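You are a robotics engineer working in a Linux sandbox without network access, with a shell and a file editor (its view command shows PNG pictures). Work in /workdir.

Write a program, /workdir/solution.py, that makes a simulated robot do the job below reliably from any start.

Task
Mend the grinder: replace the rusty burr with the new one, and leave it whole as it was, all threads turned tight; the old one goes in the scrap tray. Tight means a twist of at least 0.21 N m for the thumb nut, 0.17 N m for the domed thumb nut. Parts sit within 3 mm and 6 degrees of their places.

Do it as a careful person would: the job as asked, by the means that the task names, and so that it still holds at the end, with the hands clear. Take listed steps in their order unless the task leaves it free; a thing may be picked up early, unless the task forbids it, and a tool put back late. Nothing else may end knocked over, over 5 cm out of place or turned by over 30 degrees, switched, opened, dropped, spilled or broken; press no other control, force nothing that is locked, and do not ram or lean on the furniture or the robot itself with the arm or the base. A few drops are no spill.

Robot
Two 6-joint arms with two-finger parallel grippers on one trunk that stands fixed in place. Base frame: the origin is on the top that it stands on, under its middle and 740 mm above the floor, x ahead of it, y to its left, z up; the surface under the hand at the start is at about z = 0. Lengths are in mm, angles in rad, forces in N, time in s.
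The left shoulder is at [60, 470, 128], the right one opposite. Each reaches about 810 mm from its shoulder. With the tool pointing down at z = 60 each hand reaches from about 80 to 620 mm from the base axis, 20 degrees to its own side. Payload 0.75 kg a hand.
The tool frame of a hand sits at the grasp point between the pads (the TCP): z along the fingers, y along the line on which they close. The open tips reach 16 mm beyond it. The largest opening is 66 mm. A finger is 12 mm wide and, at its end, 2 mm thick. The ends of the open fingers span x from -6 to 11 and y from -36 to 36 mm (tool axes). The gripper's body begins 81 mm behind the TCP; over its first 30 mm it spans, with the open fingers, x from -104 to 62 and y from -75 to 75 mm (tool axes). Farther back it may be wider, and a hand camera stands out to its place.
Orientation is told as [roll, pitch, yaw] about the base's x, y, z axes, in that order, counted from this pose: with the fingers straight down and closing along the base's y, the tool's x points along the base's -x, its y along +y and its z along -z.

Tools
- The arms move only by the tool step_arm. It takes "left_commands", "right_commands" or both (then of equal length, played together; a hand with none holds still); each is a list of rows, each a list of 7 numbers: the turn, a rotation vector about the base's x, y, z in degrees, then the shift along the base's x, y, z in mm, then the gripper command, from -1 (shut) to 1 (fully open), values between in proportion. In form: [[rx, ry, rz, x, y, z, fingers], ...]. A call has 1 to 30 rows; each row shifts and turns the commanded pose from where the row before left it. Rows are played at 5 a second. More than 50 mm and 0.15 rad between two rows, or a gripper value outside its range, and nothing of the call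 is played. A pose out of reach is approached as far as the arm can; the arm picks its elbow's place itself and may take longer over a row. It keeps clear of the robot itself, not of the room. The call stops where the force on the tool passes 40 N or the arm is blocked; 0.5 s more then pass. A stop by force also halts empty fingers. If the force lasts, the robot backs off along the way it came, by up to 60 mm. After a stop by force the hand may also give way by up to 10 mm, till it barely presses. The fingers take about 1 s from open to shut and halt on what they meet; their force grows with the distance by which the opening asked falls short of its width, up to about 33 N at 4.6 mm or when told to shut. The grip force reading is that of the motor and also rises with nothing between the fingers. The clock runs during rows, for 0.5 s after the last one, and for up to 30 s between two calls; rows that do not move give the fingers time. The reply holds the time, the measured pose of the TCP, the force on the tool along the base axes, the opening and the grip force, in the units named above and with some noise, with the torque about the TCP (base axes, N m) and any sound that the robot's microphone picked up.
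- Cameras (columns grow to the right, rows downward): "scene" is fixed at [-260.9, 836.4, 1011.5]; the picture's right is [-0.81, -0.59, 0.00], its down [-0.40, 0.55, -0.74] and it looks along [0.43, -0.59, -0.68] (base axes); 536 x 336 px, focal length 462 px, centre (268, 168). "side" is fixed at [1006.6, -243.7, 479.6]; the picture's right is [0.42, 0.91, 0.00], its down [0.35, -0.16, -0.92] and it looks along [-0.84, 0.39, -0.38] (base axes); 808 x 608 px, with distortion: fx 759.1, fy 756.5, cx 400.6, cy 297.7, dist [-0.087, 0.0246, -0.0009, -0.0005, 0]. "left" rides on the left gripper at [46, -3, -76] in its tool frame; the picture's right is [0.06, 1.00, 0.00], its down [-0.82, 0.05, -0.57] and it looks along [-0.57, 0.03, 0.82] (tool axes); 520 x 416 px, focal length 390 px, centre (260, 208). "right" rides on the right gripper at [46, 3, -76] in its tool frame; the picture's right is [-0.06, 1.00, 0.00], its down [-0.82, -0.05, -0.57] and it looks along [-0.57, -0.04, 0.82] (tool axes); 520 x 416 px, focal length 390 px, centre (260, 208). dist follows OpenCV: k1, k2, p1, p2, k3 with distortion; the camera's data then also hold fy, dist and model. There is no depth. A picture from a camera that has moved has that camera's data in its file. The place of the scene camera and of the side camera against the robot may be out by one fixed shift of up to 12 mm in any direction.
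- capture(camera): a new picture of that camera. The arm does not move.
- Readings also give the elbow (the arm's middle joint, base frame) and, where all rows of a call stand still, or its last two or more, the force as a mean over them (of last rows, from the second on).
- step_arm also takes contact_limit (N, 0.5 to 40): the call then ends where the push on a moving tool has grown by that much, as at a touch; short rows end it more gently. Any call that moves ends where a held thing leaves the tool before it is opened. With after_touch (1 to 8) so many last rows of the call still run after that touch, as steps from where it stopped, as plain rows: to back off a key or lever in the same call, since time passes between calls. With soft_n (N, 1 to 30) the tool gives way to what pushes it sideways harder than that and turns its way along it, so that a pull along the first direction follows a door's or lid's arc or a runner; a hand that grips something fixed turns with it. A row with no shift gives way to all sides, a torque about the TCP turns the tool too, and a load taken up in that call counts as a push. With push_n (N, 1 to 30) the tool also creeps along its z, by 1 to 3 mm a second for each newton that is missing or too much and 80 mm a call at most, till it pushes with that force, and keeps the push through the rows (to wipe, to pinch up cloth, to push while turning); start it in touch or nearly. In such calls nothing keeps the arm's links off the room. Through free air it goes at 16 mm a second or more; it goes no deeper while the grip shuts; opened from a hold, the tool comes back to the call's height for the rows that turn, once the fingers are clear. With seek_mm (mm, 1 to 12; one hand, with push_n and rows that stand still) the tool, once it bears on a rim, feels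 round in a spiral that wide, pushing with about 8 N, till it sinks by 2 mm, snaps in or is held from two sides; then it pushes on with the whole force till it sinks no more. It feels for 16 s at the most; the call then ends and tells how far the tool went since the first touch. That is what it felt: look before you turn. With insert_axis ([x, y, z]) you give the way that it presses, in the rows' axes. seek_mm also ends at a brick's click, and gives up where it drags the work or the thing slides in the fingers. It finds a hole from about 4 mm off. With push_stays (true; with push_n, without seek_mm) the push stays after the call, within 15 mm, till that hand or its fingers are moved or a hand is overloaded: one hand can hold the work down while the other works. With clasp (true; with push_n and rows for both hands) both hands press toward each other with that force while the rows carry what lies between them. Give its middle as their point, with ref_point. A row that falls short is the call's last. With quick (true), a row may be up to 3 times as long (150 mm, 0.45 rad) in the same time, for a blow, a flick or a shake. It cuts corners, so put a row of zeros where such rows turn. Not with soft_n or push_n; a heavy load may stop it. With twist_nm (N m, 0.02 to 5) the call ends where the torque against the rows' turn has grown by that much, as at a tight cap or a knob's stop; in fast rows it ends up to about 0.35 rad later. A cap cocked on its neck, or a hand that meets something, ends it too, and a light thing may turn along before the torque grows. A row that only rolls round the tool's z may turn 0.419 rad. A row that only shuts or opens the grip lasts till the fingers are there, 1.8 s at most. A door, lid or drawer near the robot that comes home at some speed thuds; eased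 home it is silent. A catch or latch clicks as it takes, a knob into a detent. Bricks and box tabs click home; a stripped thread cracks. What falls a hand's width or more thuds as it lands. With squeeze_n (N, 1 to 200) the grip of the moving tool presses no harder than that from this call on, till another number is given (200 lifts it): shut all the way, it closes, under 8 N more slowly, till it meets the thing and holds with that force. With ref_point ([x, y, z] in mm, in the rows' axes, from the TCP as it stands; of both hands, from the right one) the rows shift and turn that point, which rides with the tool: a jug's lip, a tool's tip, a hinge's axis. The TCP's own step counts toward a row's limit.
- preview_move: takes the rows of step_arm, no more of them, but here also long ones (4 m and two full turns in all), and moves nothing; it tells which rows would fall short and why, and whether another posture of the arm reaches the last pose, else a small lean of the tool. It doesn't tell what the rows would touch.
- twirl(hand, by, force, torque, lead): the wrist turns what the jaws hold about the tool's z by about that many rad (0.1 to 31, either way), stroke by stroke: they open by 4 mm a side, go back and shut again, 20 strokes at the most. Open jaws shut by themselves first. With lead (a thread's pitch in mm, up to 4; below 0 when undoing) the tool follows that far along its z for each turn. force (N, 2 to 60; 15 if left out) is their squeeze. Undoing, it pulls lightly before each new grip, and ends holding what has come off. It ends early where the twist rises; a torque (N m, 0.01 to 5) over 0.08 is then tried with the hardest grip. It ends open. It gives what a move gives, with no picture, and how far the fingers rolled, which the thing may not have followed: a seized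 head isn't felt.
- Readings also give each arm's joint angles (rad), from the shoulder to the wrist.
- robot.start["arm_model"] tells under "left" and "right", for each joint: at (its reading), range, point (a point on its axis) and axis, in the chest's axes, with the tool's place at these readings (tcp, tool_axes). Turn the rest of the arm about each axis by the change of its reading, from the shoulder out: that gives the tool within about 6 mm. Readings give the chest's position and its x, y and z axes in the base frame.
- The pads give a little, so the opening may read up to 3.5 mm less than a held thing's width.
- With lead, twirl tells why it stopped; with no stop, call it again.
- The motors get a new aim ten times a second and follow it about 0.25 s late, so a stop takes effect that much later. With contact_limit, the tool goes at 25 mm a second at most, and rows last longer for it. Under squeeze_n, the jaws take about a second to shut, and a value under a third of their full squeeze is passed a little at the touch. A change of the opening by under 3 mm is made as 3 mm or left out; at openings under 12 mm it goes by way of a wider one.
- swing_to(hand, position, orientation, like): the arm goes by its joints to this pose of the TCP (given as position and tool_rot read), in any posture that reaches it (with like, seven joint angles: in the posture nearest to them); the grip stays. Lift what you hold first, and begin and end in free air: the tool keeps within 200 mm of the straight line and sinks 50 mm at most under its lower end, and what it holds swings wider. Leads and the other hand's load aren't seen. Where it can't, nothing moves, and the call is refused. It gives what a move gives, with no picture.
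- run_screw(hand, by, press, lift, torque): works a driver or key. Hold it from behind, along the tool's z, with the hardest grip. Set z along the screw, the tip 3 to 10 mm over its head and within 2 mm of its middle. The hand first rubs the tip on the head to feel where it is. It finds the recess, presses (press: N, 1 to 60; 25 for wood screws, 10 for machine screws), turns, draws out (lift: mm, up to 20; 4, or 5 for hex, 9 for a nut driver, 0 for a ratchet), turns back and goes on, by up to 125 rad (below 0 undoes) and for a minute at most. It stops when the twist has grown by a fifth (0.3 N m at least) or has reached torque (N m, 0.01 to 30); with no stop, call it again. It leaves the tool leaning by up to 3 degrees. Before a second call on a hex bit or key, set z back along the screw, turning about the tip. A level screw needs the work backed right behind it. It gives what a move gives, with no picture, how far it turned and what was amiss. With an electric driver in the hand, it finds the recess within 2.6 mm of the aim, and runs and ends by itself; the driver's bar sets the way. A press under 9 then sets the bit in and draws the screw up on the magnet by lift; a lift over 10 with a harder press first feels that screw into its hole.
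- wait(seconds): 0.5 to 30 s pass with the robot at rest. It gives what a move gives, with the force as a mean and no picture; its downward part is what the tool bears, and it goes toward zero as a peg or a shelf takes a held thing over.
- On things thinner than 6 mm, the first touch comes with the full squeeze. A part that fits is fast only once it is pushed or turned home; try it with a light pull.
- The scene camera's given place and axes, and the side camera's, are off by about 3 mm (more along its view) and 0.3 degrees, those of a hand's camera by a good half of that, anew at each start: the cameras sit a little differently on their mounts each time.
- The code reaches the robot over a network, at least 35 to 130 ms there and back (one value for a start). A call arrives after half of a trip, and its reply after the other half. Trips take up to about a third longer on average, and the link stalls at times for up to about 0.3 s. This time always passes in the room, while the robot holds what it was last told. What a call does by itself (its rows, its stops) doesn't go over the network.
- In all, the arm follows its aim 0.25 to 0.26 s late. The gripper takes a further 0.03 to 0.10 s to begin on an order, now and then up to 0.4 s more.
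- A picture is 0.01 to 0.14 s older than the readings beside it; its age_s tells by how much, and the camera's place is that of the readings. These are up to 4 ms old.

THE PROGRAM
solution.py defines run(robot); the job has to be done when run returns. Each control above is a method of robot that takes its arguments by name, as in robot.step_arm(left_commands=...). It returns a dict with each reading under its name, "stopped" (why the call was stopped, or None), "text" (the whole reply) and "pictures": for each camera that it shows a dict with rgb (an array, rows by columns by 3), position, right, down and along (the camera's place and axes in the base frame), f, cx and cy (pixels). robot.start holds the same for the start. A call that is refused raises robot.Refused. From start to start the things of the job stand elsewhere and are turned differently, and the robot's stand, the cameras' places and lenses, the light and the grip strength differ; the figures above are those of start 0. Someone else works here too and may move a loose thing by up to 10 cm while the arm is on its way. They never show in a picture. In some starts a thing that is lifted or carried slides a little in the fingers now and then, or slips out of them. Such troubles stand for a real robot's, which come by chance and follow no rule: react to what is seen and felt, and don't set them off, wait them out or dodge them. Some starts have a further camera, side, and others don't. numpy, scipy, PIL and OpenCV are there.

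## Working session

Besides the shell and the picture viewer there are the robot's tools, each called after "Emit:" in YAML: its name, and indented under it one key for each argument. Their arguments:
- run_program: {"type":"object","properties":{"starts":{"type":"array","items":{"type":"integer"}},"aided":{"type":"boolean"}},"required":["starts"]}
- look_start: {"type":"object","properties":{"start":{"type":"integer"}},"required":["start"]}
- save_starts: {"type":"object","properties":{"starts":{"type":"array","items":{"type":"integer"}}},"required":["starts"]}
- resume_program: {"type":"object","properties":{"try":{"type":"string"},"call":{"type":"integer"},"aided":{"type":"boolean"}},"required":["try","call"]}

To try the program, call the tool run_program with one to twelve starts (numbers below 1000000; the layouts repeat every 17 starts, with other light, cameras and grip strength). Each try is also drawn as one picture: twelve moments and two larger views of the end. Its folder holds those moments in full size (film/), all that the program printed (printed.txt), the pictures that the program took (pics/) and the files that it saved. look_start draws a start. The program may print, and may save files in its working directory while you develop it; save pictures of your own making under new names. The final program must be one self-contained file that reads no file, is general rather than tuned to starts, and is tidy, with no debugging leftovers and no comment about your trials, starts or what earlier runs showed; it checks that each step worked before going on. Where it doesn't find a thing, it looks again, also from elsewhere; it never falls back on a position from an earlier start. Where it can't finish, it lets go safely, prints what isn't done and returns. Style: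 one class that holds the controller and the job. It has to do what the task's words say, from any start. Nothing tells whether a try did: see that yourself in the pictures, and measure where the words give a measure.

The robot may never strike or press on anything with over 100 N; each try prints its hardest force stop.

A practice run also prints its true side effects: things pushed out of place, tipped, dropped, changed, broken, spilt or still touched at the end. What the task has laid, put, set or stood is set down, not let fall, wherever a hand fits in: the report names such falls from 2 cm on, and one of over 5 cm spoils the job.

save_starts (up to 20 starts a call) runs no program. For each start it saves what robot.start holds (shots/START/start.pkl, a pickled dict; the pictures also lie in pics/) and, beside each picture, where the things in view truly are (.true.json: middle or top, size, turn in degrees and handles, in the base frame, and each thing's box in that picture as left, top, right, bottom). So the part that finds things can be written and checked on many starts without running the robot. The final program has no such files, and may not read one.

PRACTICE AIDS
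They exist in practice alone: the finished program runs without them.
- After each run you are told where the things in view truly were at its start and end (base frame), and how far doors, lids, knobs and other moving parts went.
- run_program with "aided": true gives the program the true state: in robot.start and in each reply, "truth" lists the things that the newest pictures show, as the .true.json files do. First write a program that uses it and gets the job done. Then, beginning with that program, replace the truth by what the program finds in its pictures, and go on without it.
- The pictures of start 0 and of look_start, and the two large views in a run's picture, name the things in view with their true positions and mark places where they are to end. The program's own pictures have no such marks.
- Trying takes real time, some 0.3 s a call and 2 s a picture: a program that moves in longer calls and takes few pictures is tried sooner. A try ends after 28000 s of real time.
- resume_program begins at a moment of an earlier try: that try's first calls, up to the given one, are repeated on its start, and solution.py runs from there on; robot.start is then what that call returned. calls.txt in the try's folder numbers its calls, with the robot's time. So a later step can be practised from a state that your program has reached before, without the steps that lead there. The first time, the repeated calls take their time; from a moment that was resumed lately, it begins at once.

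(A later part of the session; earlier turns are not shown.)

```bash
cd /workdir && cat dev/dbg.py dev/driver_full.py dev/off.py l.sh e.sh m.sh; ls dev runs | head -150
```

```text
import sys,pickle,os,time,glob,traceback,shutil
for k in ('OMP_NUM_THREADS','OPENBLAS_NUM_THREADS','MKL_NUM_THREADS'): os.environ[k]='1'
sys.path.insert(0,'/workdir')
from core import *
import core
cv2.setNumThreads(1)
np.set_printoptions(precision=2,suppress=True,linewidth=200)
TRUE={'body':'spice grinder body','new burr':'new burr','rusty burr':'rusty burr','ring':'grinding ring','hopper':'grinder hopper','crank':'grinder crank','first nut':'thumb nut','second nut':'thumb nut','domed nut':'domed thumb nut','tray':'scrap tray','board':'grey work board'}
def overlay(job,view,names=None,s=1.5,gamma=0.65):
    im=cv2.resize((255*(view.rgb[:,:,::-1]/255.)**gamma).astype(np.uint8),None,fx=s,fy=s,interpolation=cv2.INTER_CUBIC)
    names=names or job.known()
    if not names: return im
    seen=job.edges_in(view,names)
    if len(seen.points):
        off,st=crossings(view,seen,4); hit=(st*np.exp(-off**2/2)).sum(1)>0.25
        for p,k in zip(seen.pixels,hit): cv2.circle(im,tuple(int(round(a*16)) for a in (p+.5)*s-.5),13,(0,255,0) if k else (0,0,255),-1,cv2.LINE_AA,4)
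    return im
def snapshot(job):
    return dict(reply={k:v for k,v in job.reply.items() if k not in('pictures','text','arm_model')},things={n:(t.on,t.pose.copy(),t.known) for n,t in job.things.items()},cov=job.covariance.astype(np.float32))
def f1(v): return '['+' '.join('%.1f'%a for a in v)+']'
class Spy:
    def __init__(s,robot): s.r=robot; s.calls=0; s.truth=None; s.start=robot.start; s.Refused=robot.Refused; s.wait=0
    def call(s,name,**k):
        t=time.time(); s.calls+=1
        try: r=getattr(s.r,name)(**k)
        finally: s.wait+=time.time()-t
        if r.get('truth'): s.truth=r['truth']
        return r
    def step_arm(s,**k): s.last=k; return s.call('step_arm',**k)
    def swing_to(s,**k): return s.call('swing_to',**k)
    def capture(s,**k): return s.call('capture',**k)
class Halt(BaseException): pass
def brief(a):
    if isinstance(a,np.ndarray): return f1(a[:3,3]) if a.shape==(4,4) else f1(a) if a.ndim==1 else '..'
    if isinstance(a,float): return '%.2f'%a
    if isinstance(a,(str,int,bool,type(None))): return str(a)
    if isinstance(a,tuple): return '('+','.join(map(brief,a))+')'
    return '_'
def traced(name):
    def f(s,*a,**k):
        s.log('> %s(%s)'%(name,', '.join(map(brief,a)))); s.depth+=1
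        try: r=getattr(GrinderRepair,name)(s,*a,**k)
        except Setback as e:
            s.flush()
            if not hasattr(e,'told'): e.told=1; s.log('!! SETBACK %s'%e)
            raise
        finally: s.depth-=1
        if r is not None and not isinstance(r,Record): s.log('< %s = %s'%(name,brief(r)))
        return r
    return f
class Dev(GrinderRepair):
    limit=4500; until=None; most_setbacks=12
    def __init__(s,robot):
        s.n=0; s.depth=0; s.view=None; s.out=open('log.txt','w',buffering=1); s.t0=time.time(); s.done=0; s.setbacks=0
        for d in 'os': os.makedirs(d,exist_ok=True)
        shutil.copy('/workdir/core.py','core_used.py')
        robot=Spy(robot)
        if robot.start['clock']>1:
            key='%.1f_%.1f'%(robot.start['clock'],robot.start['left_position'][0]+robot.start['right_position'][1])
            p=sorted(glob.glob('/workdir/runs/*/ckpt_*_%s.pkl'%key))[0]; c=pickle.load(open(p,'rb'))
            super().__init__(Record(start=c['start'])); s.robot=robot; s.reply=robot.start; robot.start=c['start']; robot.calls=c['calls']
            for n,(on,pose,known) in c['things'].items(): t=s.things[n]; t.on,t.pose,t.known=on,pose,known
            s.covariance=c['cov'].astype(float)
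            for h in HANDS: s.arms[h].__dict__.update(c['arms'][h].__dict__)
            s.__dict__.update(c['more']); s.resumed=True; print('resumed',p)
        else: super().__init__(robot); s.resumed=False
        pickle.dump(dict(robot.start),open('s/start.pkl','wb'))
    def log(s,t): s.out.write('%6.1f %s%s\n'%(s.reply['clock'],' '*s.depth,t))
    def find_fingers(s,hand):
        if not s.resumed: super().find_fingers(hand)
    def fix_aim(s,hand):
        if s.resumed and not s.n_played: return
        r=s.reply; a=s.where(hand); extra=[l[:150] for l in r['text'].split('\n') if l and not l.startswith(('left_','right_','chest','clock','stops so far'))] if s.robot.calls>2 else ''
        super().fix_aim(hand); s.log('fix_aim %s T%.2f %s %s'%(f1(gap(a,s.where(hand))[:3]),r[hand+'_wrist_torque'][2],'REFUSED' if r is s.reply else s.reply['stopped'] or '',extra))
    n_played=0
    def as_view(s,hand,picture):
        s.flush()
        v=super().as_view(hand,picture); s.n+=1; v.n=s.n; v.rec=dict(n=s.n,hand=hand,picture=picture,before=snapshot(s),truth=s.robot.truth); s.view=v; v.depth=s.depth; return v
    def errors(s,v):
        out=[]
        for n,tn in TRUE.items():
            T=[t for t in v.rec['truth'] or () if t['name']==tn]
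            if T and s.things[n].known and len(v.hits.get(n,()))>8 and (n=='body' or s.things[n].on!='body' or n==getattr(s,'focus',0) ) and n!='board':
                m=s.middle(n); t=min(T,key=lambda t:np.linalg.norm(t['centre']-m)); e=m-t['centre']
                if n=='body': e=s.where(n)[:3,3]-np.r_[t['centre'][:2],90]
                if n in('body',getattr(s,'focus',0)) or np.linalg.norm(e)>3:
                    per=s.things[n].shape.period
                    out.append('%s%s'%(n,f1(e))+(' y%.1f'%np.degrees(wrap(yaw_of(s.where(n))-np.radians(t['yaw']),per)) if per else '')+(' t%.0f/%.0f'%(np.degrees(tilt_of(s.where(n))),t.get('tilt',0)) if n!='body' else ''))
        return '  ERR '+'; '.join(out) if out else ''
    def flush(s):
        v,s.view=s.view,None
        if v is None: return
        v.rec['after']=snapshot(s); pickle.dump(v.rec,open('s/%03d.pkl'%v.n,'wb'))
        im=overlay(s,v); cv2.putText(im,'%d %s t=%.0f'%(v.n,v.hand,s.reply['clock']),(5,18),0,0.6,(0,255,255),1); cv2.imwrite('o/%03d.jpg'%v.n,im,[1,90])
        e=gap(frame(),s.things[v.hand].pose)
        s.log('#%d %s arm%s%s '%(v.n,v.hand[0],f1(e[:3]),f1(np.degrees(e[3:])))+' '.join('%s:%d/%.2f'%(k.replace(' ','_'),len(a),support(v,k)) for k,a in v.hits.items() if len(a))+s.errors(v))
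    def play(s,hand,poses=(),opening=None,rest=0,**k):
        s.flush()
        s.n_played+=1
        if s.reply['clock']>s.limit: raise Halt('time')
        try: return super().play(hand,poses,opening,rest,**k)
        finally:
            r=s.reply; w=s.where(hand)
            extra=[l[:150] for l in r['text'].split('\n') if l and not l.startswith(('left','right','chest','clock','stops so far'))]
            s.log('. %s%d %s y%.0f l%.0f F%s T%.2f w%.1f%s %s'%(hand[0],len(poses)+rest,f1(w[:3,3]),np.degrees(yaw_of(w)),180-np.degrees(tilt_of(w)),f1(r[hand+'_force']),r[hand+'_wrist_torque'][2],r[hand+'_grip_width'],' '+str({a:round(float(b),2) for a,b in k.items()}) if k else '',extra or ''))
    def glide(s,hand,*goals,**k):
        r=super().glide(hand,*goals,**k); m=gap(goals[-1],s.where(hand))
        s.out.seek(s.out.tell()-1); s.out.write(' miss%s%s\n'%(f1(m[:3]),f1(np.degrees(m[3:])))); return r
    def match(s,view,name,poses,reach):
        t=time.process_time(); r=super().match(view,name,poses,reach)
        s.log('match %s n=%d reach %d %.1fs: '%(name,len(poses),reach,time.process_time()-t)+' '.join('%.2f%s'%(g.score,f1(carry(g.pose,s.things[name].shape.middle))) for g in r[:3])); return r
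    def plan(s,name,target):
        t=time.process_time(); r=super().plan(name,target)
        if r: w=s.where(name)@r[1]; s.log('plan %s %.1fs: %s yaw %.0f lean %.0f'%(name,time.process_time()-t,r[0],np.degrees(yaw_of(w)),180-np.degrees(tilt_of(w))))
        else: s.log('plan %s %.1fs: none'%(name,time.process_time()-t))
        return r
    def steps(s): return super().steps()[s.done:s.until]
    def recover(s):
        s.setbacks+=1
        if s.setbacks>s.most_setbacks: raise Halt('setbacks')
        return traced('recover')(s)
    def attempt(s,text,step,*a):
        s.flush(); s.focus=a[0] if a else None
        if s.robot.calls:
            if not text.startswith('withdraw'): s.play('left',rest=1) if not s.arms['left'].idle else s.play('right',rest=1) if not s.arms['right'].idle else None
            key='%.1f_%.1f'%(s.reply['clock'],s.reply['left_position'][0]+s.reply['right_position'][1])
            more={k:v for k,v in s.__dict__.items() if k in('keep_off','tightened','handled','done','n') or k in getattr(s,'KEEP',())}
            pickle.dump(dict(snapshot(s),start=dict(s.robot.start),arms=s.arms,more=more,calls=s.robot.calls),open('ckpt_%02d_%s.pkl'%(s.done,key),'wb'))
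        s.log('==== step %d call %d wall %.0f cpu %.0f: %s'%(s.done,s.robot.calls,time.time()-s.t0,time.process_time(),text))
        r=super().attempt(text,step,*a); s.done+=1
        return r
    def go(s):
        try: s.run()
        except Halt as e: print('HALT',e)
        except Exception: t=traceback.format_exc(); s.log(t); print('CRASH step',s.done,t[-500:])
        finally:
            s.flush(); t='END steps %d clock %.0f calls %d pics %d wall %.0f cpu %.0f'%(s.done,s.reply['clock'],s.robot.calls,s.n,time.time()-s.t0,time.process_time()); s.log(t); print(t)
for n in 'search examine view_of find_grinder find_board follow forget go_home travel approach take lift sink let_go set_down bring insert line_up catch_thread comes_free stroke_range unscrew screw_on tighten back_off put_away lower_away settle bed_down'.split():
    if hasattr(GrinderRepair,n): setattr(Dev,n,traced(n))
import sys; sys.path.insert(0,'/workdir/dev')
from dbg import *
def run(robot):
    Dev.limit=2400; Dev.most_setbacks=3
    Dev(robot).go()
import sys,glob; sys.path.insert(0,'/workdir/dev')
from dbg import *
def folder(run): return sorted(glob.glob('/workdir/runs/%s'%run) or glob.glob('/workdir/runs/%s*'%run))[-1]
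def record(run,n): return pickle.load(open(folder(run)+'/s/%03d.pkl'%n,'rb'))
def restore(run,n,when='after',cls=GrinderRepair):
    st=pickle.load(open(folder(run)+'/s/start.pkl','rb')); r=record(run,n); snap=r[when]
    j=cls(Record(start=st)); j.reply=snap['reply']
    for name,(on,pose,known) in snap['things'].items():
        t=j.things[name]; t.on,t.pose,t.known=on,pose.copy(),known
    j.covariance=snap['cov'].astype(float)
    v=j.as_view(r['hand'],r['picture']); v.truth=r['truth']
    return j,v
def ray(j,v,uv,name):
    cam=inverse(j.where(name))@j.where(v.hand+' camera')
    return cam[:3,3],cam[:3,:3]@np.r_[(np.array(uv,float)-v.centre)/v.f,1]
def on_plane(j,v,uv,name,z):
    e,d=ray(j,v,uv,name); return e+d*(z-e[2])/d[2]
def zoom(j,v,names,centre,half,s):
    c=project(v,j.where(v.hand+' camera'),centre); x0,y0=np.clip(np.round(c-half).astype(int),0,v.size-2*np.array(half)*np.ones(2,int))
    hx,hy=np.array(half)*np.ones(2,int)
    im=cv2.resize((255*(v.rgb[y0:y0+2*hy,x0:x0+2*hx,::-1]/255.)**.65).astype(np.uint8),None,fx=s,fy=s,interpolation=cv2.INTER_CUBIC)
    if names:
        seen=j.edges_in(v,names,spacing=3.5)
        for p in seen.pixels: cv2.circle(im,tuple(int(round(a*16)) for a in (p-(x0,y0)+.5)*s-.5),14,(0,255,0),-1,cv2.LINE_AA,4)
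    cv2.putText(im,'%d,%d'%(x0,y0),(4,16),0,.5,(0,255,255),1)
    return im
def sheet(ims,c):
    H=max(i.shape[0] for i in ims); W=max(i.shape[1] for i in ims)
    ims=[np.pad(i,((0,H-i.shape[0]),(0,W-i.shape[1]),(0,0))) for i in ims]
    while len(ims)%c: ims.append(ims[0]*0)
    cv2.imwrite('/workdir/v/a.png',np.vstack([np.hstack(ims[r:r+c]) for r in range(0,len(ims),c)]))
#!/bin/bash
# l.sh run [from to] : log without plain moves
f=$(ls -d /workdir/runs/$1 | tail -1)/log.txt
awk -v a=${2:-0} -v b=${3:-99999} '$1+0>=a && $1+0<=b' $f | grep -vE "${X:-^ *[0-9.]+ +(\. |> travel|> go_home|> settle|> view_of|> forget|> bed_down)}" | cut -c1-${W:-200}
#!/bin/bash
# e.sh run from to : moves and errors, compact
X="${X:-> travel|> go_home|> forget|> bed_down|> settle|stroke_range|> view_of}" W=900 /workdir/l.sh "$@" | sed -E 's/ +/ /g; s/ arm\[[^]]*\]\[[^]]*\]//; s/ (board|tray|peg):[0-9]+\/[0-9.]+//g; s/\{.squeeze_n.: ([0-9]+)[.0-9]*\}/sq\1/' | if [ -n "$K" ]; then python3 -c "
import sys,re
k='$K'.split(',')
for l in sys.stdin:
    l=re.sub(r' ([a-z_]+):\d+/[\d.]+',lambda m:m.group(0) if m.group(1) in k else '',l.rstrip())
    if 'ERR' in l:
        a,b=l.split('ERR'); l=a+'E'+';'.join(x for x in b.split(';') if x.split('[')[0].strip().replace(' ','_') in k)
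    print(l)"; else cat; fi | cut -c1-${C:-160}
#!/bin/bash
# m.sh run cols scale n n n
cd /workdir; python3 - "$@" <<'P'
import sys,glob,cv2,numpy as np
d=sorted(glob.glob('runs/%s*'%sys.argv[1]))[-1]; c=int(sys.argv[2]); s=float(sys.argv[3])
ims=[cv2.resize(cv2.imread('%s/o/%03d.jpg'%(d,int(n))),None,fx=s,fy=s,interpolation=cv2.INTER_AREA) for n in sys.argv[4:]]
while len(ims)%c: ims.append(ims[0]*0)
cv2.imwrite('v/a.png',np.vstack([np.hstack(ims[r:r+c]) for r in range(0,len(ims),c)]))
P
dev:
P.json
__pycache__
a15.py
a15b.py
a16.py
armerr.py
ba0.py
ba1.py
ba2.py
ba3.py
dbg.py
driver_full.py
ed.py
fake.py
fr.py
fr2.py
fr3.py
fr4.py
kin.py
land.py
mounts.pkl
off.py
raw.py
shapefit.py
sweep.pkl
vis.py

runs:
002_start5
003_start5
004_start1
004_start13
004_start9
005_start13
006_start5
007_start13
007_start2
007_start5
007_start7
008_start0
008_start1
008_start13
008_start2
008_start5
008_start7
009_start11
009_start13
009_start2
009_start5
009_start7
010_start0
010_start1
010_start10
010_start11
010_start13
010_start14
010_start15
010_start2
010_start4
010_start5
010_start6
010_start9
011_start0
011_start1
011_start11
011_start13
011_start2
011_start5
012_start0
012_start1
012_start13
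012_start7
013_start0
013_start13
013_start2
014_start0
014_start1
014_start10
014_start11
014_start13
014_start15
014_start2
014_start3
014_start5
014_start6
014_start7
014_start9
015_start0
015_start3
016_start0
016_start10
016_start11
016_start3
017_start0
017_start1
017_start11
017_start13
017_start14
017_start15
017_start2
017_start3
017_start4
017_start5
017_start6
017_start9
```

```bash
cd /workdir && for s in 0 1 3 14 6; do echo "== $s"; grep -E "====|SETBACK|END" runs/017_start$s/log.txt | awk '{printf "%s ", $1; $1=""; print}' | sed -E 's/ call [0-9]+ wall [0-9]+ cpu [0-9]+//; s/ +/ /g; s/==== step //' | cut -c1-70 | tr '\n' '|'; echo; done
```

```text
== 0
2.8 0: find the things|143.7 1: take off the domed nut|306.0 2: take off the crank|356.9 3: take off the second nut|563.1 4: take off the first nut|764.9 5: take off the hopper|830.8 6: take off the ring|915.4 7: put the rusty burr in the tray|986.5 8: put on the new burr|1145.7 !! SETBACK the new burr won't go down|1260.0 9: put on the ring|1344.4 10: put on the hopper|1501.2 !! SETBACK the hopper won't go down|1705.0 !! SETBACK the hopper won't go down|1819.2 11: put on the first nut|2000.2 12: put on the second nut|2228.5 13: put on the crank|2228.5 !! SETBACK no grip brings the crank to its place|2228.5 END steps 13 clock 2228 calls 1135 pics 295 wall 4615 cpu 103|
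== 1
2.8 0: find the things|158.5 1: take off the domed nut|435.2 2: take off the crank|495.6 3: take off the second nut|944.4 4: take off the first nut|1185.4 5: take off the hopper|1251.8 6: take off the ring|1325.4 7: put the rusty burr in the tray|1413.1 8: put on the new burr|1424.8 !! SETBACK the new burr isn't where it was|1563.6 9: put on the ring|1640.8 10: put on the hopper|1817.1 !! SETBACK the hopper won't go down|1941.5 11: put on the first nut|2178.2 12: put on the second nut|2402.5 END steps 12 clock 2402 calls 1134 pics 241 wall 4206 cpu 88|
== 3
2.8 0: find the things|138.2 1: take off the domed nut|313.8 2: take off the crank|364.9 3: take off the second nut|464.5 !! SETBACK the hand doesn't come to rest where it should|714.5 !! SETBACK the hand doesn't come to rest where it should|829.7 4: take off the first nut|1062.7 5: take off the hopper|1126.7 6: take off the ring|1199.7 7: put the rusty burr in the tray|1278.7 8: put on the new burr|1422.8 !! SETBACK the new burr has shifted in the fingers|1544.0 9: put on the ring|1678.0 !! SETBACK the ring has shifted in the fingers|1678.0 END steps 9 clock 1678 calls 834 pics 198 wall 3055 cpu 68|
== 14
2.9 0: find the things|139.7 1: take off the domed nut|318.0 2: take off the crank|366.9 3: take off the second nut|659.4 4: take off the first nut|888.5 5: take off the hopper|956.5 6: take off the ring|1029.0 7: put the rusty burr in the tray|1114.6 8: put on the new burr|1198.4 9: put on the ring|1272.5 10: put on the hopper|1438.3 !! SETBACK the hopper won't go down|1543.3 11: put on the first nut|1737.5 12: put on the second nut|1748.7 !! SETBACK the second nut isn't where it was|1997.7 13: put on the crank|2051.2 14: put on the domed nut|2218.1 15: check the work|2241.4 16: withdraw the left hand|2241.4 17: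 withdraw the right hand|2246.3 END steps 18 clock 2246 calls 1084 pics 270 wall 4259 cpu 93|
== 6
2.7 0: find the things|177.4 1: take off the domed nut|315.4 2: take off the crank|359.9 3: take off the second nut|542.3 4: take off the first nut|740.1 5: take off the hopper|796.7 6: take off the ring|864.6 7: put the rusty burr in the tray|935.4 8: put on the new burr|1003.5 9: put on the ring|1074.0 10: put on the hopper|1136.7 11: put on the first nut|1306.8 12: put on the second nut|1458.4 13: put on the crank|1528.5 14: put on the domed nut|1678.6 15: check the work|1700.4 16: withdraw the left hand|1700.4 17: withdraw the right hand|1705.4 END steps 18 clock 1705 calls 887 pics 221 wall 3449 cpu 93|
```

```bash
cd /workdir && cat dev/land.py | head -40; sed -n 1,200p dev/fake.py | cut -c1-220
```

```text
import sys,re; sys.path.insert(0,'/workdir/dev')
from off import *
rows=[]
for d in sorted(glob.glob('/workdir/runs/%s_*'%sys.argv[1])):
    st=pickle.load(open(d+'/s/start.pkl','rb')); j=GrinderRepair(Record(start=st)); last=None; prevfar=True
    for l in open(d+'/log.txt'):
        m=re.search(r'#(\d+) ([lr]) ',l)
        if m:
            r=pickle.load(open(d+'/s/%03d.pkl'%int(m.group(1)),'rb')); h=r['hand']; j.reply=r['before']['reply']
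            p=j.reading(h); w=carry(p,-200*UP)-j.arms[h].shoulder; last=(h[0],np.linalg.norm(w),j.reply[h+'_joint angles'][3],j.azimuth(h,p[:3,3]),p[:3,3],np.hypot(*w[:2]))
        m=re.search(r'\. ([lr])(\d+) \[(.*?)\].* w([\d.]+) +miss\[(.*?)\]',l)
        if m and last and m.group(1)==last[0] and int(m.group(2))<=9 and float(m.group(4))>30:
            p=np.array(m.group(3).split(),float); miss=np.array(m.group(5).split(),float)@turn(last[3]*UP)
            if np.linalg.norm(p-last[4])<25: rows.append((last[1],last[2],*miss,last[5],int(d.split('start')[-1])))
R=np.array(rows)
for a,b in((0,500),(500,540),(540,560),(560,570),(570,578),(578,584),(584,590),(590,596),(596,620)):
    s=R[(R[:,0]>=a)&(R[:,0]<b)]
    if len(s): print(a,b,len(s),'q3 %.2f'%s[:,1].mean(),'out %.0f'%s[:,5].mean(),'rms',np.sqrt((s[:,2:5]**2).mean(0)),sorted(set(s[:,6].astype(int).tolist())))
# kinematic stand-in, to shake down planning and the flow of the job
import sys,json; sys.path.insert(0,'/workdir/dev')
from dbg import *
class Rf(Exception): pass
class Robot:
    Refused=Rf
    def __init__(s,n): s.start=pickle.load(open('/workdir/shots/%d/start.pkl'%n,'rb'))
    def swing_to(s,**k): return dict(s.j.reply)
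    def step_arm(s,**k):
        j=s.j; h=[h for h in HANDS if h+'_commands' in k][0]; rows=np.array(k[h+'_commands']); r=dict(j.reply); r.pop('pictures',0)
        assert len(rows)<=30 and np.linalg.norm(rows[:,3:6],axis=1).max()<=50, ('row',np.linalg.norm(rows[:,3:6],axis=1).max())
        aim=j.arms[h].aim; r['stopped']=None; name=j.focus; z0=j.reading(h)[2,3]; y0=yaw_of(j.reading(h))
        q=np.array(r[h+'_joint angles'])[JOINTS]; W=np.repeat([1,200.],3)
        for i,row in enumerate(rows):
            t=np.radians(row[:3]); roll=np.linalg.norm(np.cross(t,aim[:3,2]))<1e-3
            assert np.linalg.norm(t)<=(0.419 if roll else 0.15),('turn',t)
            aim=nudged(aim,np.r_[row[3:6],t]); p=nudged(aim,(SAG@j.arm_axes(h,aim[:3,3]).T).ravel())
            if i>=len(rows)-7 and i<len(rows)-1 and len(rows)>7: continue
            for _ in range(3):
                now,J=j.forward(h,q); J=J*W[:,None]; q=q+np.linalg.solve(J.T@J+25*np.eye(6),J.T@(gap(now,p)*W))
            if np.linalg.norm(gap(j.forward(h,q)[0],p)[:3])>8: j.log('IK MISS %s'%f1(gap(j.forward(h,q)[0],p)))
            cloud=j.obstacles(name); d=distance_to_hand(carry(inverse(p),cloud),r[h+'_grip_width'],r[h+'_grip_width']).min()
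            if d<0: j.log('HIT %.1f %s'%(d,f1(p[:3,3])))
            if j.held(h) and not j.on_pin(name):
                pp=p@j.things[name].pose; d=distance_to(j.things[name].shape.solids,carry(inverse(pp),cloud)).min()
                if d<0 and apart(pp[:3,3],j.seat(name)[:3,3])>2: j.log('HIT load %.1f %s'%(d,f1(p[:3,3])))
        a=np.zeros(7); a[JOINTS]=q; r[h+'_joint angles']=a; j.reply=r
        r[h+'_position']=p[:3,3].copy(); r[h+'_tool_rot']=Rotation.from_matrix(p[:3,:3]@TOOL_DOWN.T).as_euler('xyz')
        r[h+'_grip_width']=(rows[-1,6]+1)*33 or PARTS[name].shape.width; r['clock']+=len(rows)*.2+.7; r[h+'_force']=[0,0,4]; r[h+'_wrist_torque']=[0,0,0]; r['text']=''
        nut=name in PARTS and PARTS[name].tight and rows[-1,6]==-1
        if j.held(h):
            pts=carry(j.where(name),j.things[name].shape.cloud); z=pts[:,2].min()
            if nut and j.done>7 and apart(j.where(name)[:3,3],j.seat(name)[:3,3])<3 and z0+j.above_seat(name)-p[2,3]<6.5: pen=6-j.above_seat(name)
            elif j.on_pin(name): pen=max((6 if nut else 0)-j.above_seat(name),0)
            else: pen=max(12+4*j.in_tray(name)-z,0)
            r[h+'_position']=p[:3,3]+pen*UP
        elif nut and j.done<7 and j.above_seat(name)<5.9: r[h+'_position'][2]=z0
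        elif nut and j.done>7 and j.above_seat(name)<.2:
            r[h+'_wrist_torque']=[0,0,.4]
            if 'twist_nm' in k: r['stopped']='torque'
        return r
class Fake(Dev):
    def look(s,hand,*w): s.looks+=1; return Record(hits={})
    def find_fingers(s,h): pass
    def survey(s):
        tr={t['name']:t for t in s.truth}
        g=tr['spice grinder body']; b=tr['grey work board']; t=tr['scrap tray']; n=tr['new burr']
        s.enter('body',None,upright(*g['centre'][:2],LID_TOP,np.radians(g['yaw'])),spread())
        s.enter('board',None,upright(*b['centre'][:2],BOARD_TOP,np.radians(b['yaw'])),spread())
        s.enter('tray',None,upright(*t['centre'][:2],BOARD_TOP,np.radians(t['yaw'])),spread())
        R=frame(turn((0,-np.radians(n['tilt']),0)))
        s.enter('new burr',None,frame(place=n['centre'])@R@frame(place=(0,0,-13)),spread())
        for n in ('rusty burr',*ABOVE_THE_BURR): s.enter(n,'body',PARTS[n].seat,spread())
        s.keep_off=[carry(s.where('new burr'),SHAPES['peg'].cloud)]
        for spot,d,side in ((s.middle('hopper'),260,0),(s.middle('new burr'),200,.9),(s.middle('tray'),250,-.9)): assert s.view_of(spot,d,side)
    def search(s,name,around,*a,**k):
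        s.things[name].known=True; p=s.where(name)
        s.things[name].pose=upright(*p[:2,3],12,yaw_of(p)); return True
for n in map(int,sys.argv[1:]):
    d='/tmp/fake/%d'%n; os.makedirs(d,exist_ok=True); os.chdir(d)
    r=Robot(n); j=Fake(r); r.j=j; j.looks=0; j.most_setbacks=3; j.truth={t['name']:t for f in glob.glob('/workdir/shots/%d/pics/*.true.json'%n) for t in (lambda a:a if isinstance(a,list) else a['things'])(json.load(open(
    print('---',n); j.go(); print('looks',j.looks,'hits',open('log.txt').read().count('HIT'),'ik',open('log.txt').read().count('IK MISS'))
```

```bash
cd /workdir && K=body,ring C=175 ./e.sh 017_start3 1590 1680 | cut -c1-150
```

```text
1590.8 . l9 [367.1 68.0 180.0] y-79 l1 F[6.9 -11.2 3.0] T0.03 w52.9 miss[-0.1 -1.2 1.6][0.0 -0.1 0.0]
1593.3 . l10 [365.8 70.5 166.4] y-79 l1 F[7.5 -10.6 2.1] T0.02 w52.9 miss[-1.4 1.3 -0.5][0.2 0.1 0.0]
1593.3 < sink = True
1593.3 > sink(left, _, 31.57)
1593.3 #179 l body:162/0.88 ring:275/0.95 E body[2.4 -6.1 -0.0] y0.1; ring[2.0 -5.9 0.2] t0/0
1596.2 . l10 [365.9 72.0 156.2] y-79 l1 F[6.0 -8.2 1.4] T0.04 w52.9 miss[-1.2 2.7 1.4][-0.1 -0.0 0.2]
1598.7 . l10 [367.1 72.1 144.4] y-79 l1 F[8.2 -10.8 1.2] T0.04 w52.9 miss[-0.0 2.8 1.1][-0.1 -0.0 0.2]
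1598.7 < sink = True
1598.7 > sink(left, _, 9.76)
1598.7 #180 l body:263/0.90 ring:256/0.93 E body[2.4 -6.3 -0.0] y0.1; ring[2.3 -6.6 0.4] t0/0
1601.5 . l10 [365.4 70.9 133.8] y-79 l1 F[0.9 -1.4 -2.8] T0.01 w52.9 miss[-1.8 1.9 0.9][-0.0 -0.2 -0.1]
1604.1 . l10 [365.3 71.9 123.9] y-79 l1 F[4.1 -5.4 -0.8] T0.02 w52.9 miss[-1.9 2.9 2.5][-0.1 -0.4 -0.1]
1604.1 < sink = True
1604.1 > sink(left, _, 7.50)
1604.1 #181 l body:297/0.87 ring:247/0.94 E body[2.4 -6.5 -0.0] y0.1; ring[2.6 -6.8 -0.2] t1/0
1606.6 . l8 [365.2 70.7 121.6] y-79 l1 F[3.8 -7.3 0.2] T0.01 w52.9 miss[-1.9 1.9 2.4][-0.1 -0.2 0.2]
1606.6 < sink = True
1606.6 > sink(left, _, -3.50)
1606.6 #182 l body:301/0.86 ring:247/0.94 E body[2.4 -6.6 -0.0] y0.2; ring[2.3 -6.9 0.2] t0/0
1609.0 . l8 [365.5 71.1 119.3] y-79 l1 F[-6.7 7.7 -5.2] T-0.01 w52.9 miss[-1.7 2.4 4.6][-0.2 -0.3 0.0]
1609.0 < sink = False
1609.0 #183 l body:296/0.91 ring:248/0.94 E body[2.4 -6.8 -0.0] y0.2; ring[1.8 -7.1 0.4] t0/0
1611.7 . l9 [365.6 70.6 125.9] y-78 l1 F[-1.3 1.4 -2.8] T0.00 w52.9 miss[-1.8 2.7 2.4][-0.0 -0.0 -0.1]
1611.7 > sink(left, _, 7.50)
1613.8 . l8 [365.8 71.3 121.3] y-78 l1 F[2.7 -2.2 -1.8] T-0.02 w52.9 miss[-1.6 3.4 2.1][0.1 -0.1 0.0]
1613.8 < sink = True
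1613.8 > sink(left, _, -3.50)
1613.8 #184 l body:287/0.89 ring:247/0.94 E body[2.4 -6.8 -0.0] y0.2; ring[1.8 -6.3 0.3] t0/0
1616.2 . l8 [365.4 71.3 118.6] y-78 l1 F[2.9 -3.1 -2.3] T0.00 w52.9 miss[-2.0 3.3 3.9][-0.2 -0.3 -0.0]
1616.2 < sink = False
1616.2 #185 l body:305/0.86 ring:248/0.94 E body[2.3 -6.8 -0.0] y0.2; ring[2.7 -7.3 0.5] t0/0
1618.7 . l8 [365.3 73.8 128.2] y-80 l1 F[-4.9 6.5 -4.5] T0.01 w52.9 miss[-2.0 4.7 5.6][-0.3 -0.3 0.0]
1618.7 > sink(left, _, 7.50)
1620.8 . l8 [364.5 72.6 125.2] y-80 l1 F[0.8 -2.0 -0.1] T0.02 w52.9 miss[-2.9 3.5 6.0][-0.6 -0.6 0.0]
1620.8 < sink = False
1620.8 #186 l body:285/0.90 ring:248/0.93 E body[2.3 -6.9 -0.0] y0.3; ring[2.8 -6.8 -0.1] t1/1
1623.4 . l9 [365.4 71.1 132.2] y-79 l1 F[-5.9 8.7 -6.2] T-0.03 w52.9 miss[-1.0 3.0 3.3][0.1 -0.1 -0.0]
1623.4 > sink(left, _, 7.50)
1625.6 . l8 [364.9 71.0 126.9] y-79 l1 F[-0.1 -0.3 -4.6] T0.04 w52.9 miss[-1.5 2.9 1.2][-0.0 0.0 0.1]
1628.0 . l9 [365.3 70.6 122.2] y-79 l1 F[4.1 -7.4 0.7] T0.01 w52.9 miss[-1.1 2.5 3.0][-0.0 -0.2 -0.0]
1628.0 < sink = True
1628.0 > sink(left, _, 7.50)
1628.0 #187 l body:285/0.90 ring:247/0.95 E body[2.3 -7.0 -0.0] y0.3; ring[2.6 -6.5 0.2] t0/0
1630.4 . l8 [363.5 70.6 123.3] y-79 l1 F[-2.3 3.1 -4.4] T0.01 w52.9 miss[-2.9 2.6 4.1][-0.2 -0.3 -0.0]
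1630.4 < sink = False
1630.4 #188 l body:302/0.87 ring:246/0.94 E body[2.3 -6.9 -0.0] y0.2; ring[1.8 -6.8 0.3] t0/0
1633.0 . l9 [366.5 69.2 129.8] y-77 l1 F[-3.5 3.9 -4.6] T-0.04 w52.9 miss[-1.5 1.1 2.4][0.1 -0.2 -0.2]
1633.0 > sink(left, _, 7.50)
1635.4 . l9 [366.3 70.2 120.8] y-77 l1 F[4.2 -6.6 -1.3] T0.01 w52.9 miss[-1.7 2.1 1.6][-0.2 -0.1 -0.1]
1635.4 < sink = True
1635.4 > sink(left, _, -3.50)
1635.4 #189 l body:299/0.86 ring:247/0.95 E body[2.3 -6.9 -0.0] y0.2; ring[2.2 -7.0 -0.2] t0/0
1637.8 . l8 [365.7 71.3 117.5] y-77 l1 F[0.1 0.5 -2.1] T-0.03 w52.9 miss[-2.4 3.2 2.9][-0.2 -0.2 -0.0]
1640.2 . l9 [366.9 70.5 115.3] y-77 l1 F[4.8 -5.2 0.4] T-0.03 w52.8 miss[-1.2 2.4 7.1][-0.5 -0.5 -0.0]
1640.2 < sink = False
1640.2 > follow(_, ring)
1640.2 match ring n=1 reach 4 0.2s: 0.43[365.9 75.5 103.2]
1640.2 match ring n=60 reach 10 0.2s: 0.62[365.9 75.4 103.7] 0.51[366.7 73.1 99.7] 0.50[366.8 72.8 99.2]
1640.2 #190 l body:291/0.90 ring:253/0.93 E body[2.3 -7.0 -0.0] y0.2; ring[2.1 -7.0 0.1] t5/5
1643.3 . l9 [365.9 72.8 123.3] y-81 l5 F[4.3 -4.9 -1.0] T0.03 w52.7 miss[-0.6 2.6 3.7][-0.1 -0.5 0.1]
1643.3 > sink(left, _, -3.50)
1645.5 . l8 [364.9 72.7 121.4] y-81 l5 F[-4.3 7.1 -4.4] T0.01 w52.6 miss[-1.6 2.5 5.5][-0.5 -0.3 -0.0]
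1645.5 < sink = False
1645.5 #191 l body:297/0.91 ring:255/0.96 E body[2.3 -7.0 -0.0] y0.3; ring[2.6 -7.0 0.2] t1/0
1648.1 . l9 [365.4 71.1 126.0] y-76 l5 F[-0.2 -0.1 -3.3] T-0.01 w52.6 miss[-1.5 2.6 0.4][0.0 -0.0 0.1]
1648.1 > sink(left, _, 7.50)
1650.5 . l9 [364.6 72.1 123.2] y-76 l5 F[4.3 -5.6 0.8] T-0.01 w52.6 miss[-2.3 3.6 3.7][-0.2 -0.2 -0.0]
1650.5 < sink = False
1650.5 #192 l body:290/0.90 ring:256/0.95 E body[2.3 -6.9 -0.0] y0.2; ring[1.9 -7.4 0.0] t0/0
1653.1 . l8 [364.8 72.9 129.8] y-82 l5 F[-0.4 -2.0 -2.9] T0.01 w52.6 miss[-3.0 2.9 2.4][-0.1 -0.1 -0.1]
1653.1 > sink(left, _, 7.50)
1655.5 . l9 [366.4 72.4 121.3] y-82 l5 F[4.0 -6.3 -0.7] T0.03 w52.6 miss[-1.4 2.4 1.8][-0.0 -0.3 -0.0]
1655.5 < sink = True
1655.5 > sink(left, _, -3.50)
1655.5 #193 l body:325/0.86 ring:253/0.96 E body[2.4 -6.9 -0.0] y0.3; ring[2.6 -6.9 -0.1] t1/0
1657.9 . l8 [365.6 72.0 117.4] y-82 l4 F[2.9 -4.5 -0.7] T0.01 w52.6 miss[-2.4 2.2 2.5][-0.3 -0.3 -0.1]
1660.3 . l9 [366.3 71.7 115.2] y-82 l5 F[1.5 -1.3 0.0] T-0.01 w52.2 miss[-1.7 1.8 6.7][-0.5 -0.5 -0.0]
1660.3 < sink = False
1660.3 > follow(_, ring)
1660.3 match ring n=1 reach 4 0.2s: 0.42[365.7 75.7 102.8]
1660.3 match ring n=60 reach 10 0.2s: 0.64[365.7 75.7 103.3] 0.50[365.8 75.2 103.8] 0.48[366.2 73.4 99.3]
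1660.3 #194 l body:319/0.85 ring:253/0.93 E body[2.4 -6.9 -0.0] y0.3; ring[1.9 -6.9 -0.2] t6/6
1663.5 . l9 [364.1 72.7 123.6] y-78 l10 F[-3.2 0.2 -3.7] T0.01 w52.1 miss[-1.9 1.8 4.2][-0.2 -0.3 -0.0]
1663.5 > sink(left, _, -3.50)
1665.7 . l8 [364.7 73.1 121.7] y-78 l11 F[0.5 0.8 -2.3] T0.01 w52.1 miss[-1.3 2.2 5.5][-0.6 -0.4 0.1]
1665.7 < sink = False
1665.7 #195 l body:279/0.90 ring:254/0.95 E body[2.4 -7.0 -0.0] y0.3; ring[2.4 -7.4 -0.4] t1/1
1668.3 . l9 [365.2 72.5 127.9] y-80 l11 F[1.6 -4.5 -0.5] T0.02 w52.1 miss[-2.7 2.7 1.7][-0.0 0.1 -0.2]
1668.3 > sink(left, _, 7.50)
1670.7 . l9 [366.1 74.2 122.8] y-79 l11 F[7.0 -8.2 0.3] T-0.01 w52.1 miss[-1.7 4.4 3.1][-0.2 -0.1 0.2]
1670.7 < sink = True
1670.7 > sink(left, _, 7.50)
1670.7 #196 l body:308/0.85 ring:254/0.94 E body[2.4 -7.0 -0.0] y0.3; ring[2.4 -7.7 0.2] t0/0
1673.1 . l8 [365.4 73.4 122.0] y-80 l11 F[1.5 -3.0 -1.3] T-0.01 w52.1 miss[-2.4 3.6 2.4][0.0 0.0 -0.1]
1673.1 < sink = True
1673.1 > sink(left, _, -3.50)
1673.1 #197 l body:302/0.87 ring:255/0.96 E body[2.3 -7.0 -0.0] y0.3; ring[2.8 -7.5 0.6] t0/0
1675.6 . l8 [365.9 73.4 117.8] y-80 l12 F[1.8 -3.0 -2.2] T-0.01 w52.1 miss[-2.0 3.8 2.4][-0.1 -0.0 -0.2]
1678.0 . l9 [366.0 71.6 115.9] y-80 l12 F[-1.5 0.8 -4.5] T0.01 w52.1 miss[-1.8 2.0 7.3][-0.7 -0.5 -0.1]
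1678.0 < sink = False
1678.0 #198 l body:303/0.85 ring:254/0.93 E body[2.3 -7.2 -0.0] y0.2; ring[2.5 -7.3 0.4] t1/1
1678.0 !! SETBACK the ring has shifted in the fingers
1678.0 END steps 9 clock 1678 calls 834 pics 198 wall 3055 cpu 68
```

```bash
cd /workdir && K=body,hopper C=175 ./e.sh 017_start14 1305 1400 | cut -c1-150
```

```text
1308.4 . l13 [342.0 36.3 225.5] y-44 l4 F[5.4 -7.7 3.1] T-0.01 w57.2 miss[0.4 0.6 3.8][0.0 -0.2 0.1]
1308.4 #145 l body:145/0.61 hopper:508/0.80 E body[1.5 -5.2 -0.0] y-0.3; hopper[0.9 -5.7 -0.8] y-0.0 t0/1
1311.7 . l12 [341.2 36.3 222.3] y-44 l4 F[-4.2 8.5 -7.7] T0.02 w57.2 miss[-0.3 0.7 0.7][0.0 0.1 -0.1]
1311.7 > sink(left, _, 56.50)
1315.1 . l14 [340.7 37.3 215.0] y-44 l4 F[1.0 -2.3 -0.2] T0.02 w57.2 miss[-0.8 1.7 4.4][-0.3 -0.2 -0.1]
1315.1 < sink = False
1315.1 #146 l body:150/0.56 hopper:508/0.80 E body[1.4 -5.2 -0.0] y-0.3; hopper[1.8 -5.0 -0.2] y-0.2 t0/1
1318.7 . l13 [341.2 36.1 220.7] y-44 l4 F[-3.3 4.4 -5.0] T0.01 w57.2 miss[-0.4 0.3 1.6][-0.1 -0.1 0.0]
1318.7 > sink(left, _, 56.50)
1321.9 . l13 [341.3 36.4 212.1] y-44 l4 F[0.4 -0.5 -3.6] T0.02 w57.2 miss[-0.3 0.6 1.4][-0.2 -0.1 -0.1]
1321.9 < sink = True
1321.9 > sink(left, _, 34.74)
1321.9 #147 l body:152/0.55 hopper:508/0.80 E body[1.3 -5.1 -0.0] y-0.3; hopper[1.2 -5.7 -0.4] y-0.3 t0/1
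1325.6 . l14 [341.0 36.4 200.7] y-44 l4 F[-0.5 0.1 -3.5] T0.00 w57.2 miss[-0.4 0.6 0.3][-0.1 -0.1 0.0]
1328.3 . l10 [340.8 37.1 189.5] y-44 l4 F[0.0 0.6 -2.9] T0.01 w57.2 miss[-0.6 1.3 0.6][-0.2 -0.1 0.0]
1328.3 < sink = True
1328.3 > sink(left, _, 27.50)
1328.3 #148 l body:97/0.59 hopper:508/0.82 E body[1.4 -5.0 -0.0] y-0.3; hopper[0.9 -5.0 -0.7] y-0.0 t0/1
1331.0 . l9 [339.9 38.0 183.3] y-44 l4 F[-0.1 1.6 -2.3] T-0.02 w57.2 miss[-1.6 2.2 1.7][-0.3 -0.2 0.1]
1331.0 < sink = True
1331.0 > sink(left, _, 16.50)
1331.0 #149 l body:91/0.57 hopper:507/0.83 E body[1.4 -5.0 -0.0] y-0.4; hopper[1.8 -5.0 -0.8] y-0.1 t0/1
1333.6 . l8 [340.2 37.9 180.5] y-44 l4 F[5.7 -8.7 2.8] T0.01 w57.2 miss[-1.4 2.0 3.5][-0.3 -0.4 0.1]
1336.0 . l9 [341.2 37.5 175.7] y-44 l5 F[2.0 -3.3 -0.7] T0.00 w57.2 miss[-0.3 1.7 5.1][-0.7 -0.5 0.0]
1336.0 < sink = False
1336.0 > follow(_, body)
1336.0 match body n=1 reach 4 0.2s: 0.42[340.4 37.0 92.0]
1336.0 match body n=11 reach 64 0.3s: 0.42[340.4 37.0 92.0] 0.38[339.9 37.4 92.0] 0.35[340.3 37.9 92.0]
1336.0 #150 l body:102/0.48 hopper:507/0.84 E body[1.5 -5.0 -0.0] y-0.5; hopper[1.5 -4.9 -0.6] y-0.2 t1/0
1339.5 . l9 [339.7 36.7 184.0] y-43 l4 F[-1.5 2.2 -3.2] T-0.02 w57.2 miss[-1.5 1.3 4.4][-0.4 -0.2 0.1]
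1339.5 > sink(left, _, 16.50)
1341.7 . l8 [339.3 36.6 180.5] y-43 l4 F[0.9 -2.5 -0.5] T0.02 w57.2 miss[-1.9 1.2 3.2][-0.5 -0.3 -0.1]
1344.1 . l9 [340.3 36.4 172.2] y-43 l4 F[2.9 -5.5 0.1] T0.00 w57.2 miss[-0.9 1.0 1.6][-0.1 -0.1 0.0]
1344.1 < sink = True
1344.1 > sink(left, _, 5.50)
1344.1 #151 l body:97/0.57 hopper:507/0.85 E body[1.5 -5.0 -0.0] y-0.4; hopper[1.6 -5.5 -1.0] y0.6 t0/1
1346.9 . l8 [340.9 36.1 170.7] y-43 l5 F[-2.4 4.5 -4.9] T-0.04 w57.2 miss[-0.3 0.7 4.8][-0.5 -0.4 0.1]
1346.9 < sink = False
1346.9 #152 l body:104/0.52 hopper:503/0.85 E body[1.5 -5.0 -0.0] y-0.4; hopper[1.9 -5.9 -0.5] y-0.3 t1/0
1349.6 . l9 [340.7 36.5 176.3] y-45 l4 F[1.8 -2.8 -2.2] T-0.01 w57.2 miss[-1.7 0.7 1.6][-0.4 -0.3 0.1]
1349.6 > sink(left, _, 16.50)
1351.9 . l8 [340.7 36.7 173.6] y-45 l5 F[-4.5 5.8 -8.1] T-0.02 w57.2 miss[-1.7 0.9 3.0][-0.7 -0.4 0.1]
1351.9 < sink = True
1351.9 > sink(left, _, 16.50)
1351.9 #153 l body:101/0.59 hopper:507/0.85 E body[1.5 -5.0 -0.0] y-0.4; hopper[1.9 -5.5 -0.6] y-0.2 t1/0
1354.4 . l8 [340.7 36.6 172.8] y-45 l5 F[4.1 -7.8 -0.6] T0.03 w57.2 miss[-1.5 0.7 2.2][-0.6 -0.3 -0.1]
1354.4 < sink = True
1354.4 > sink(left, _, 5.50)
1354.4 #154 l body:102/0.59 hopper:507/0.83 E body[1.5 -5.0 -0.0] y-0.5; hopper[2.0 -5.4 -0.4] y0.6 t1/0
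1357.0 . l8 [340.8 36.6 172.0] y-45 l5 F[5.7 -9.9 3.4] T0.02 w57.2 miss[-1.5 0.8 5.8][-0.8 -0.6 0.1]
1357.0 < sink = False
1357.0 #155 l body:104/0.61 hopper:507/0.83 E body[1.5 -5.0 -0.0] y-0.5; hopper[1.9 -5.7 -0.4] y0.6 t1/1
1359.7 . l9 [340.0 37.5 178.0] y-44 l4 F[2.1 -3.0 -1.9] T-0.03 w57.2 miss[-1.0 1.1 2.1][-0.4 -0.3 0.1]
1359.7 > sink(left, _, 16.50)
1362.2 . l9 [340.4 37.2 176.6] y-44 l5 F[2.4 -5.8 -0.6] T0.00 w57.2 miss[-0.6 0.8 6.0][-1.0 -0.7 0.2]
1362.2 < sink = False
1362.2 #156 l body:100/0.50 hopper:507/0.83 E body[1.5 -4.9 -0.0] y-0.5; hopper[1.8 -5.3 -0.6] y0.6 t1/1
1364.9 . l9 [340.6 37.3 183.0] y-42 l4 F[-6.1 8.1 -6.8] T-0.03 w57.2 miss[-1.1 2.1 2.4][-0.2 -0.2 -0.0]
1364.9 > sink(left, _, 16.50)
1367.2 . l8 [341.7 37.2 181.0] y-42 l4 F[4.7 -4.5 0.9] T-0.05 w57.2 miss[-0.0 2.0 4.2][-0.2 -0.3 0.1]
1367.2 < sink = False
1367.2 #157 l body:91/0.59 hopper:507/0.82 E body[1.7 -5.0 -0.0] y-0.4; hopper[2.6 -5.5 -0.3] y0.6 t0/0
1369.9 . l9 [340.6 36.7 188.3] y-46 l4 F[-1.4 0.9 -3.3] T0.02 w57.2 miss[-1.7 0.1 3.4][-0.3 -0.3 0.0]
1369.9 > sink(left, _, 27.50)
1372.1 . l8 [341.5 38.3 185.9] y-46 l5 F[0.5 -0.2 -2.1] T0.06 w57.2 miss[-0.8 1.8 4.3][-0.4 -0.4 -0.1]
1372.1 < sink = False
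1372.1 #158 l body:95/0.56 hopper:507/0.83 E body[1.7 -5.0 -0.0] y-0.4; hopper[2.6 -5.6 -0.4] y0.5 t1/0
1374.9 . l9 [340.6 38.4 193.6] y-41 l4 F[-0.8 1.4 -3.4] T0.01 w57.2 miss[-0.3 2.7 3.7][-0.1 -0.3 0.1]
1374.9 > sink(left, _, 27.50)
1377.3 . l9 [340.3 37.8 183.5] y-41 l4 F[2.1 -4.9 0.4] T0.03 w57.2 miss[-0.6 2.1 1.8][-0.2 -0.3 0.2]
1377.3 < sink = True
1377.3 > sink(left, _, 16.50)
1377.3 #159 l body:90/0.63 hopper:507/0.83 E body[1.7 -5.0 -0.0] y-0.3; hopper[2.1 -5.2 -0.6] y-0.2 t0/0
1379.9 . l8 [340.1 38.6 182.3] y-41 l4 F[0.7 -4.1 1.1] T0.03 w57.2 miss[-0.8 3.0 5.2][-0.4 -0.4 0.0]
1379.9 < sink = False
1379.9 #160 l body:88/0.58 hopper:507/0.84 E body[1.8 -4.9 -0.0] y-0.2; hopper[2.0 -5.5 -1.0] y0.6 t1/0
1382.6 . l9 [341.1 37.9 188.6] y-47 l4 F[1.0 -2.4 -1.7] T0.00 w57.2 miss[-1.7 2.6 2.3][-0.2 -0.2 0.2]
1382.6 > sink(left, _, 27.50)
1384.8 . l8 [341.3 37.3 186.0] y-47 l4 F[-2.1 2.9 -3.1] T-0.02 w57.2 miss[-1.5 2.0 4.3][-0.3 -0.3 -0.1]
1384.8 < sink = False
1384.8 #161 l body:101/0.56 hopper:507/0.83 E body[1.6 -5.2 -0.0] y-0.4; hopper[2.2 -5.7 -0.3] y-0.4 t1/0
1387.6 . l9 [339.6 39.2 194.3] y-43 l4 F[1.3 -3.7 0.0] T0.04 w57.2 miss[-1.7 2.4 4.4][-0.4 -0.3 0.0]
1387.6 > sink(left, _, 27.50)
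1389.8 . l8 [341.7 38.9 194.8] y-43 l4 F[-5.6 11.8 -6.6] T-0.04 w57.2 miss[0.4 2.1 6.8][-0.3 -0.4 0.1]
1389.8 < sink = False
1389.8 #162 l body:102/0.60 hopper:507/0.82 E body[1.6 -5.2 -0.0] y-0.3; hopper[1.6 -6.2 -0.3] y-0.3 t0/0
1392.5 . l9 [340.9 35.7 200.8] y-45 l4 F[-0.3 1.5 -3.3] T0.00 w57.2 miss[-0.3 1.3 1.8][-0.2 -0.3 0.2]
1392.5 > sink(left, _, 27.50)
1395.0 . l9 [340.0 36.9 194.3] y-45 l4 F[-0.8 1.4 -1.9] T0.01 w57.2 miss[-1.2 2.5 3.1][-0.2 -0.4 0.0]
1397.4 . l9 [340.4 36.0 185.5] y-45 l4 F[3.9 -7.1 2.8] T0.05 w57.2 miss[-0.8 1.6 3.9][-0.3 -0.3 0.1]
1397.4 < sink = False
1397.4 #163 l body:97/0.59 hopper:508/0.83 E body[1.6 -5.2 -0.0] y-0.3; hopper[1.6 -5.8 -0.7] y-0.3 t0/0
```

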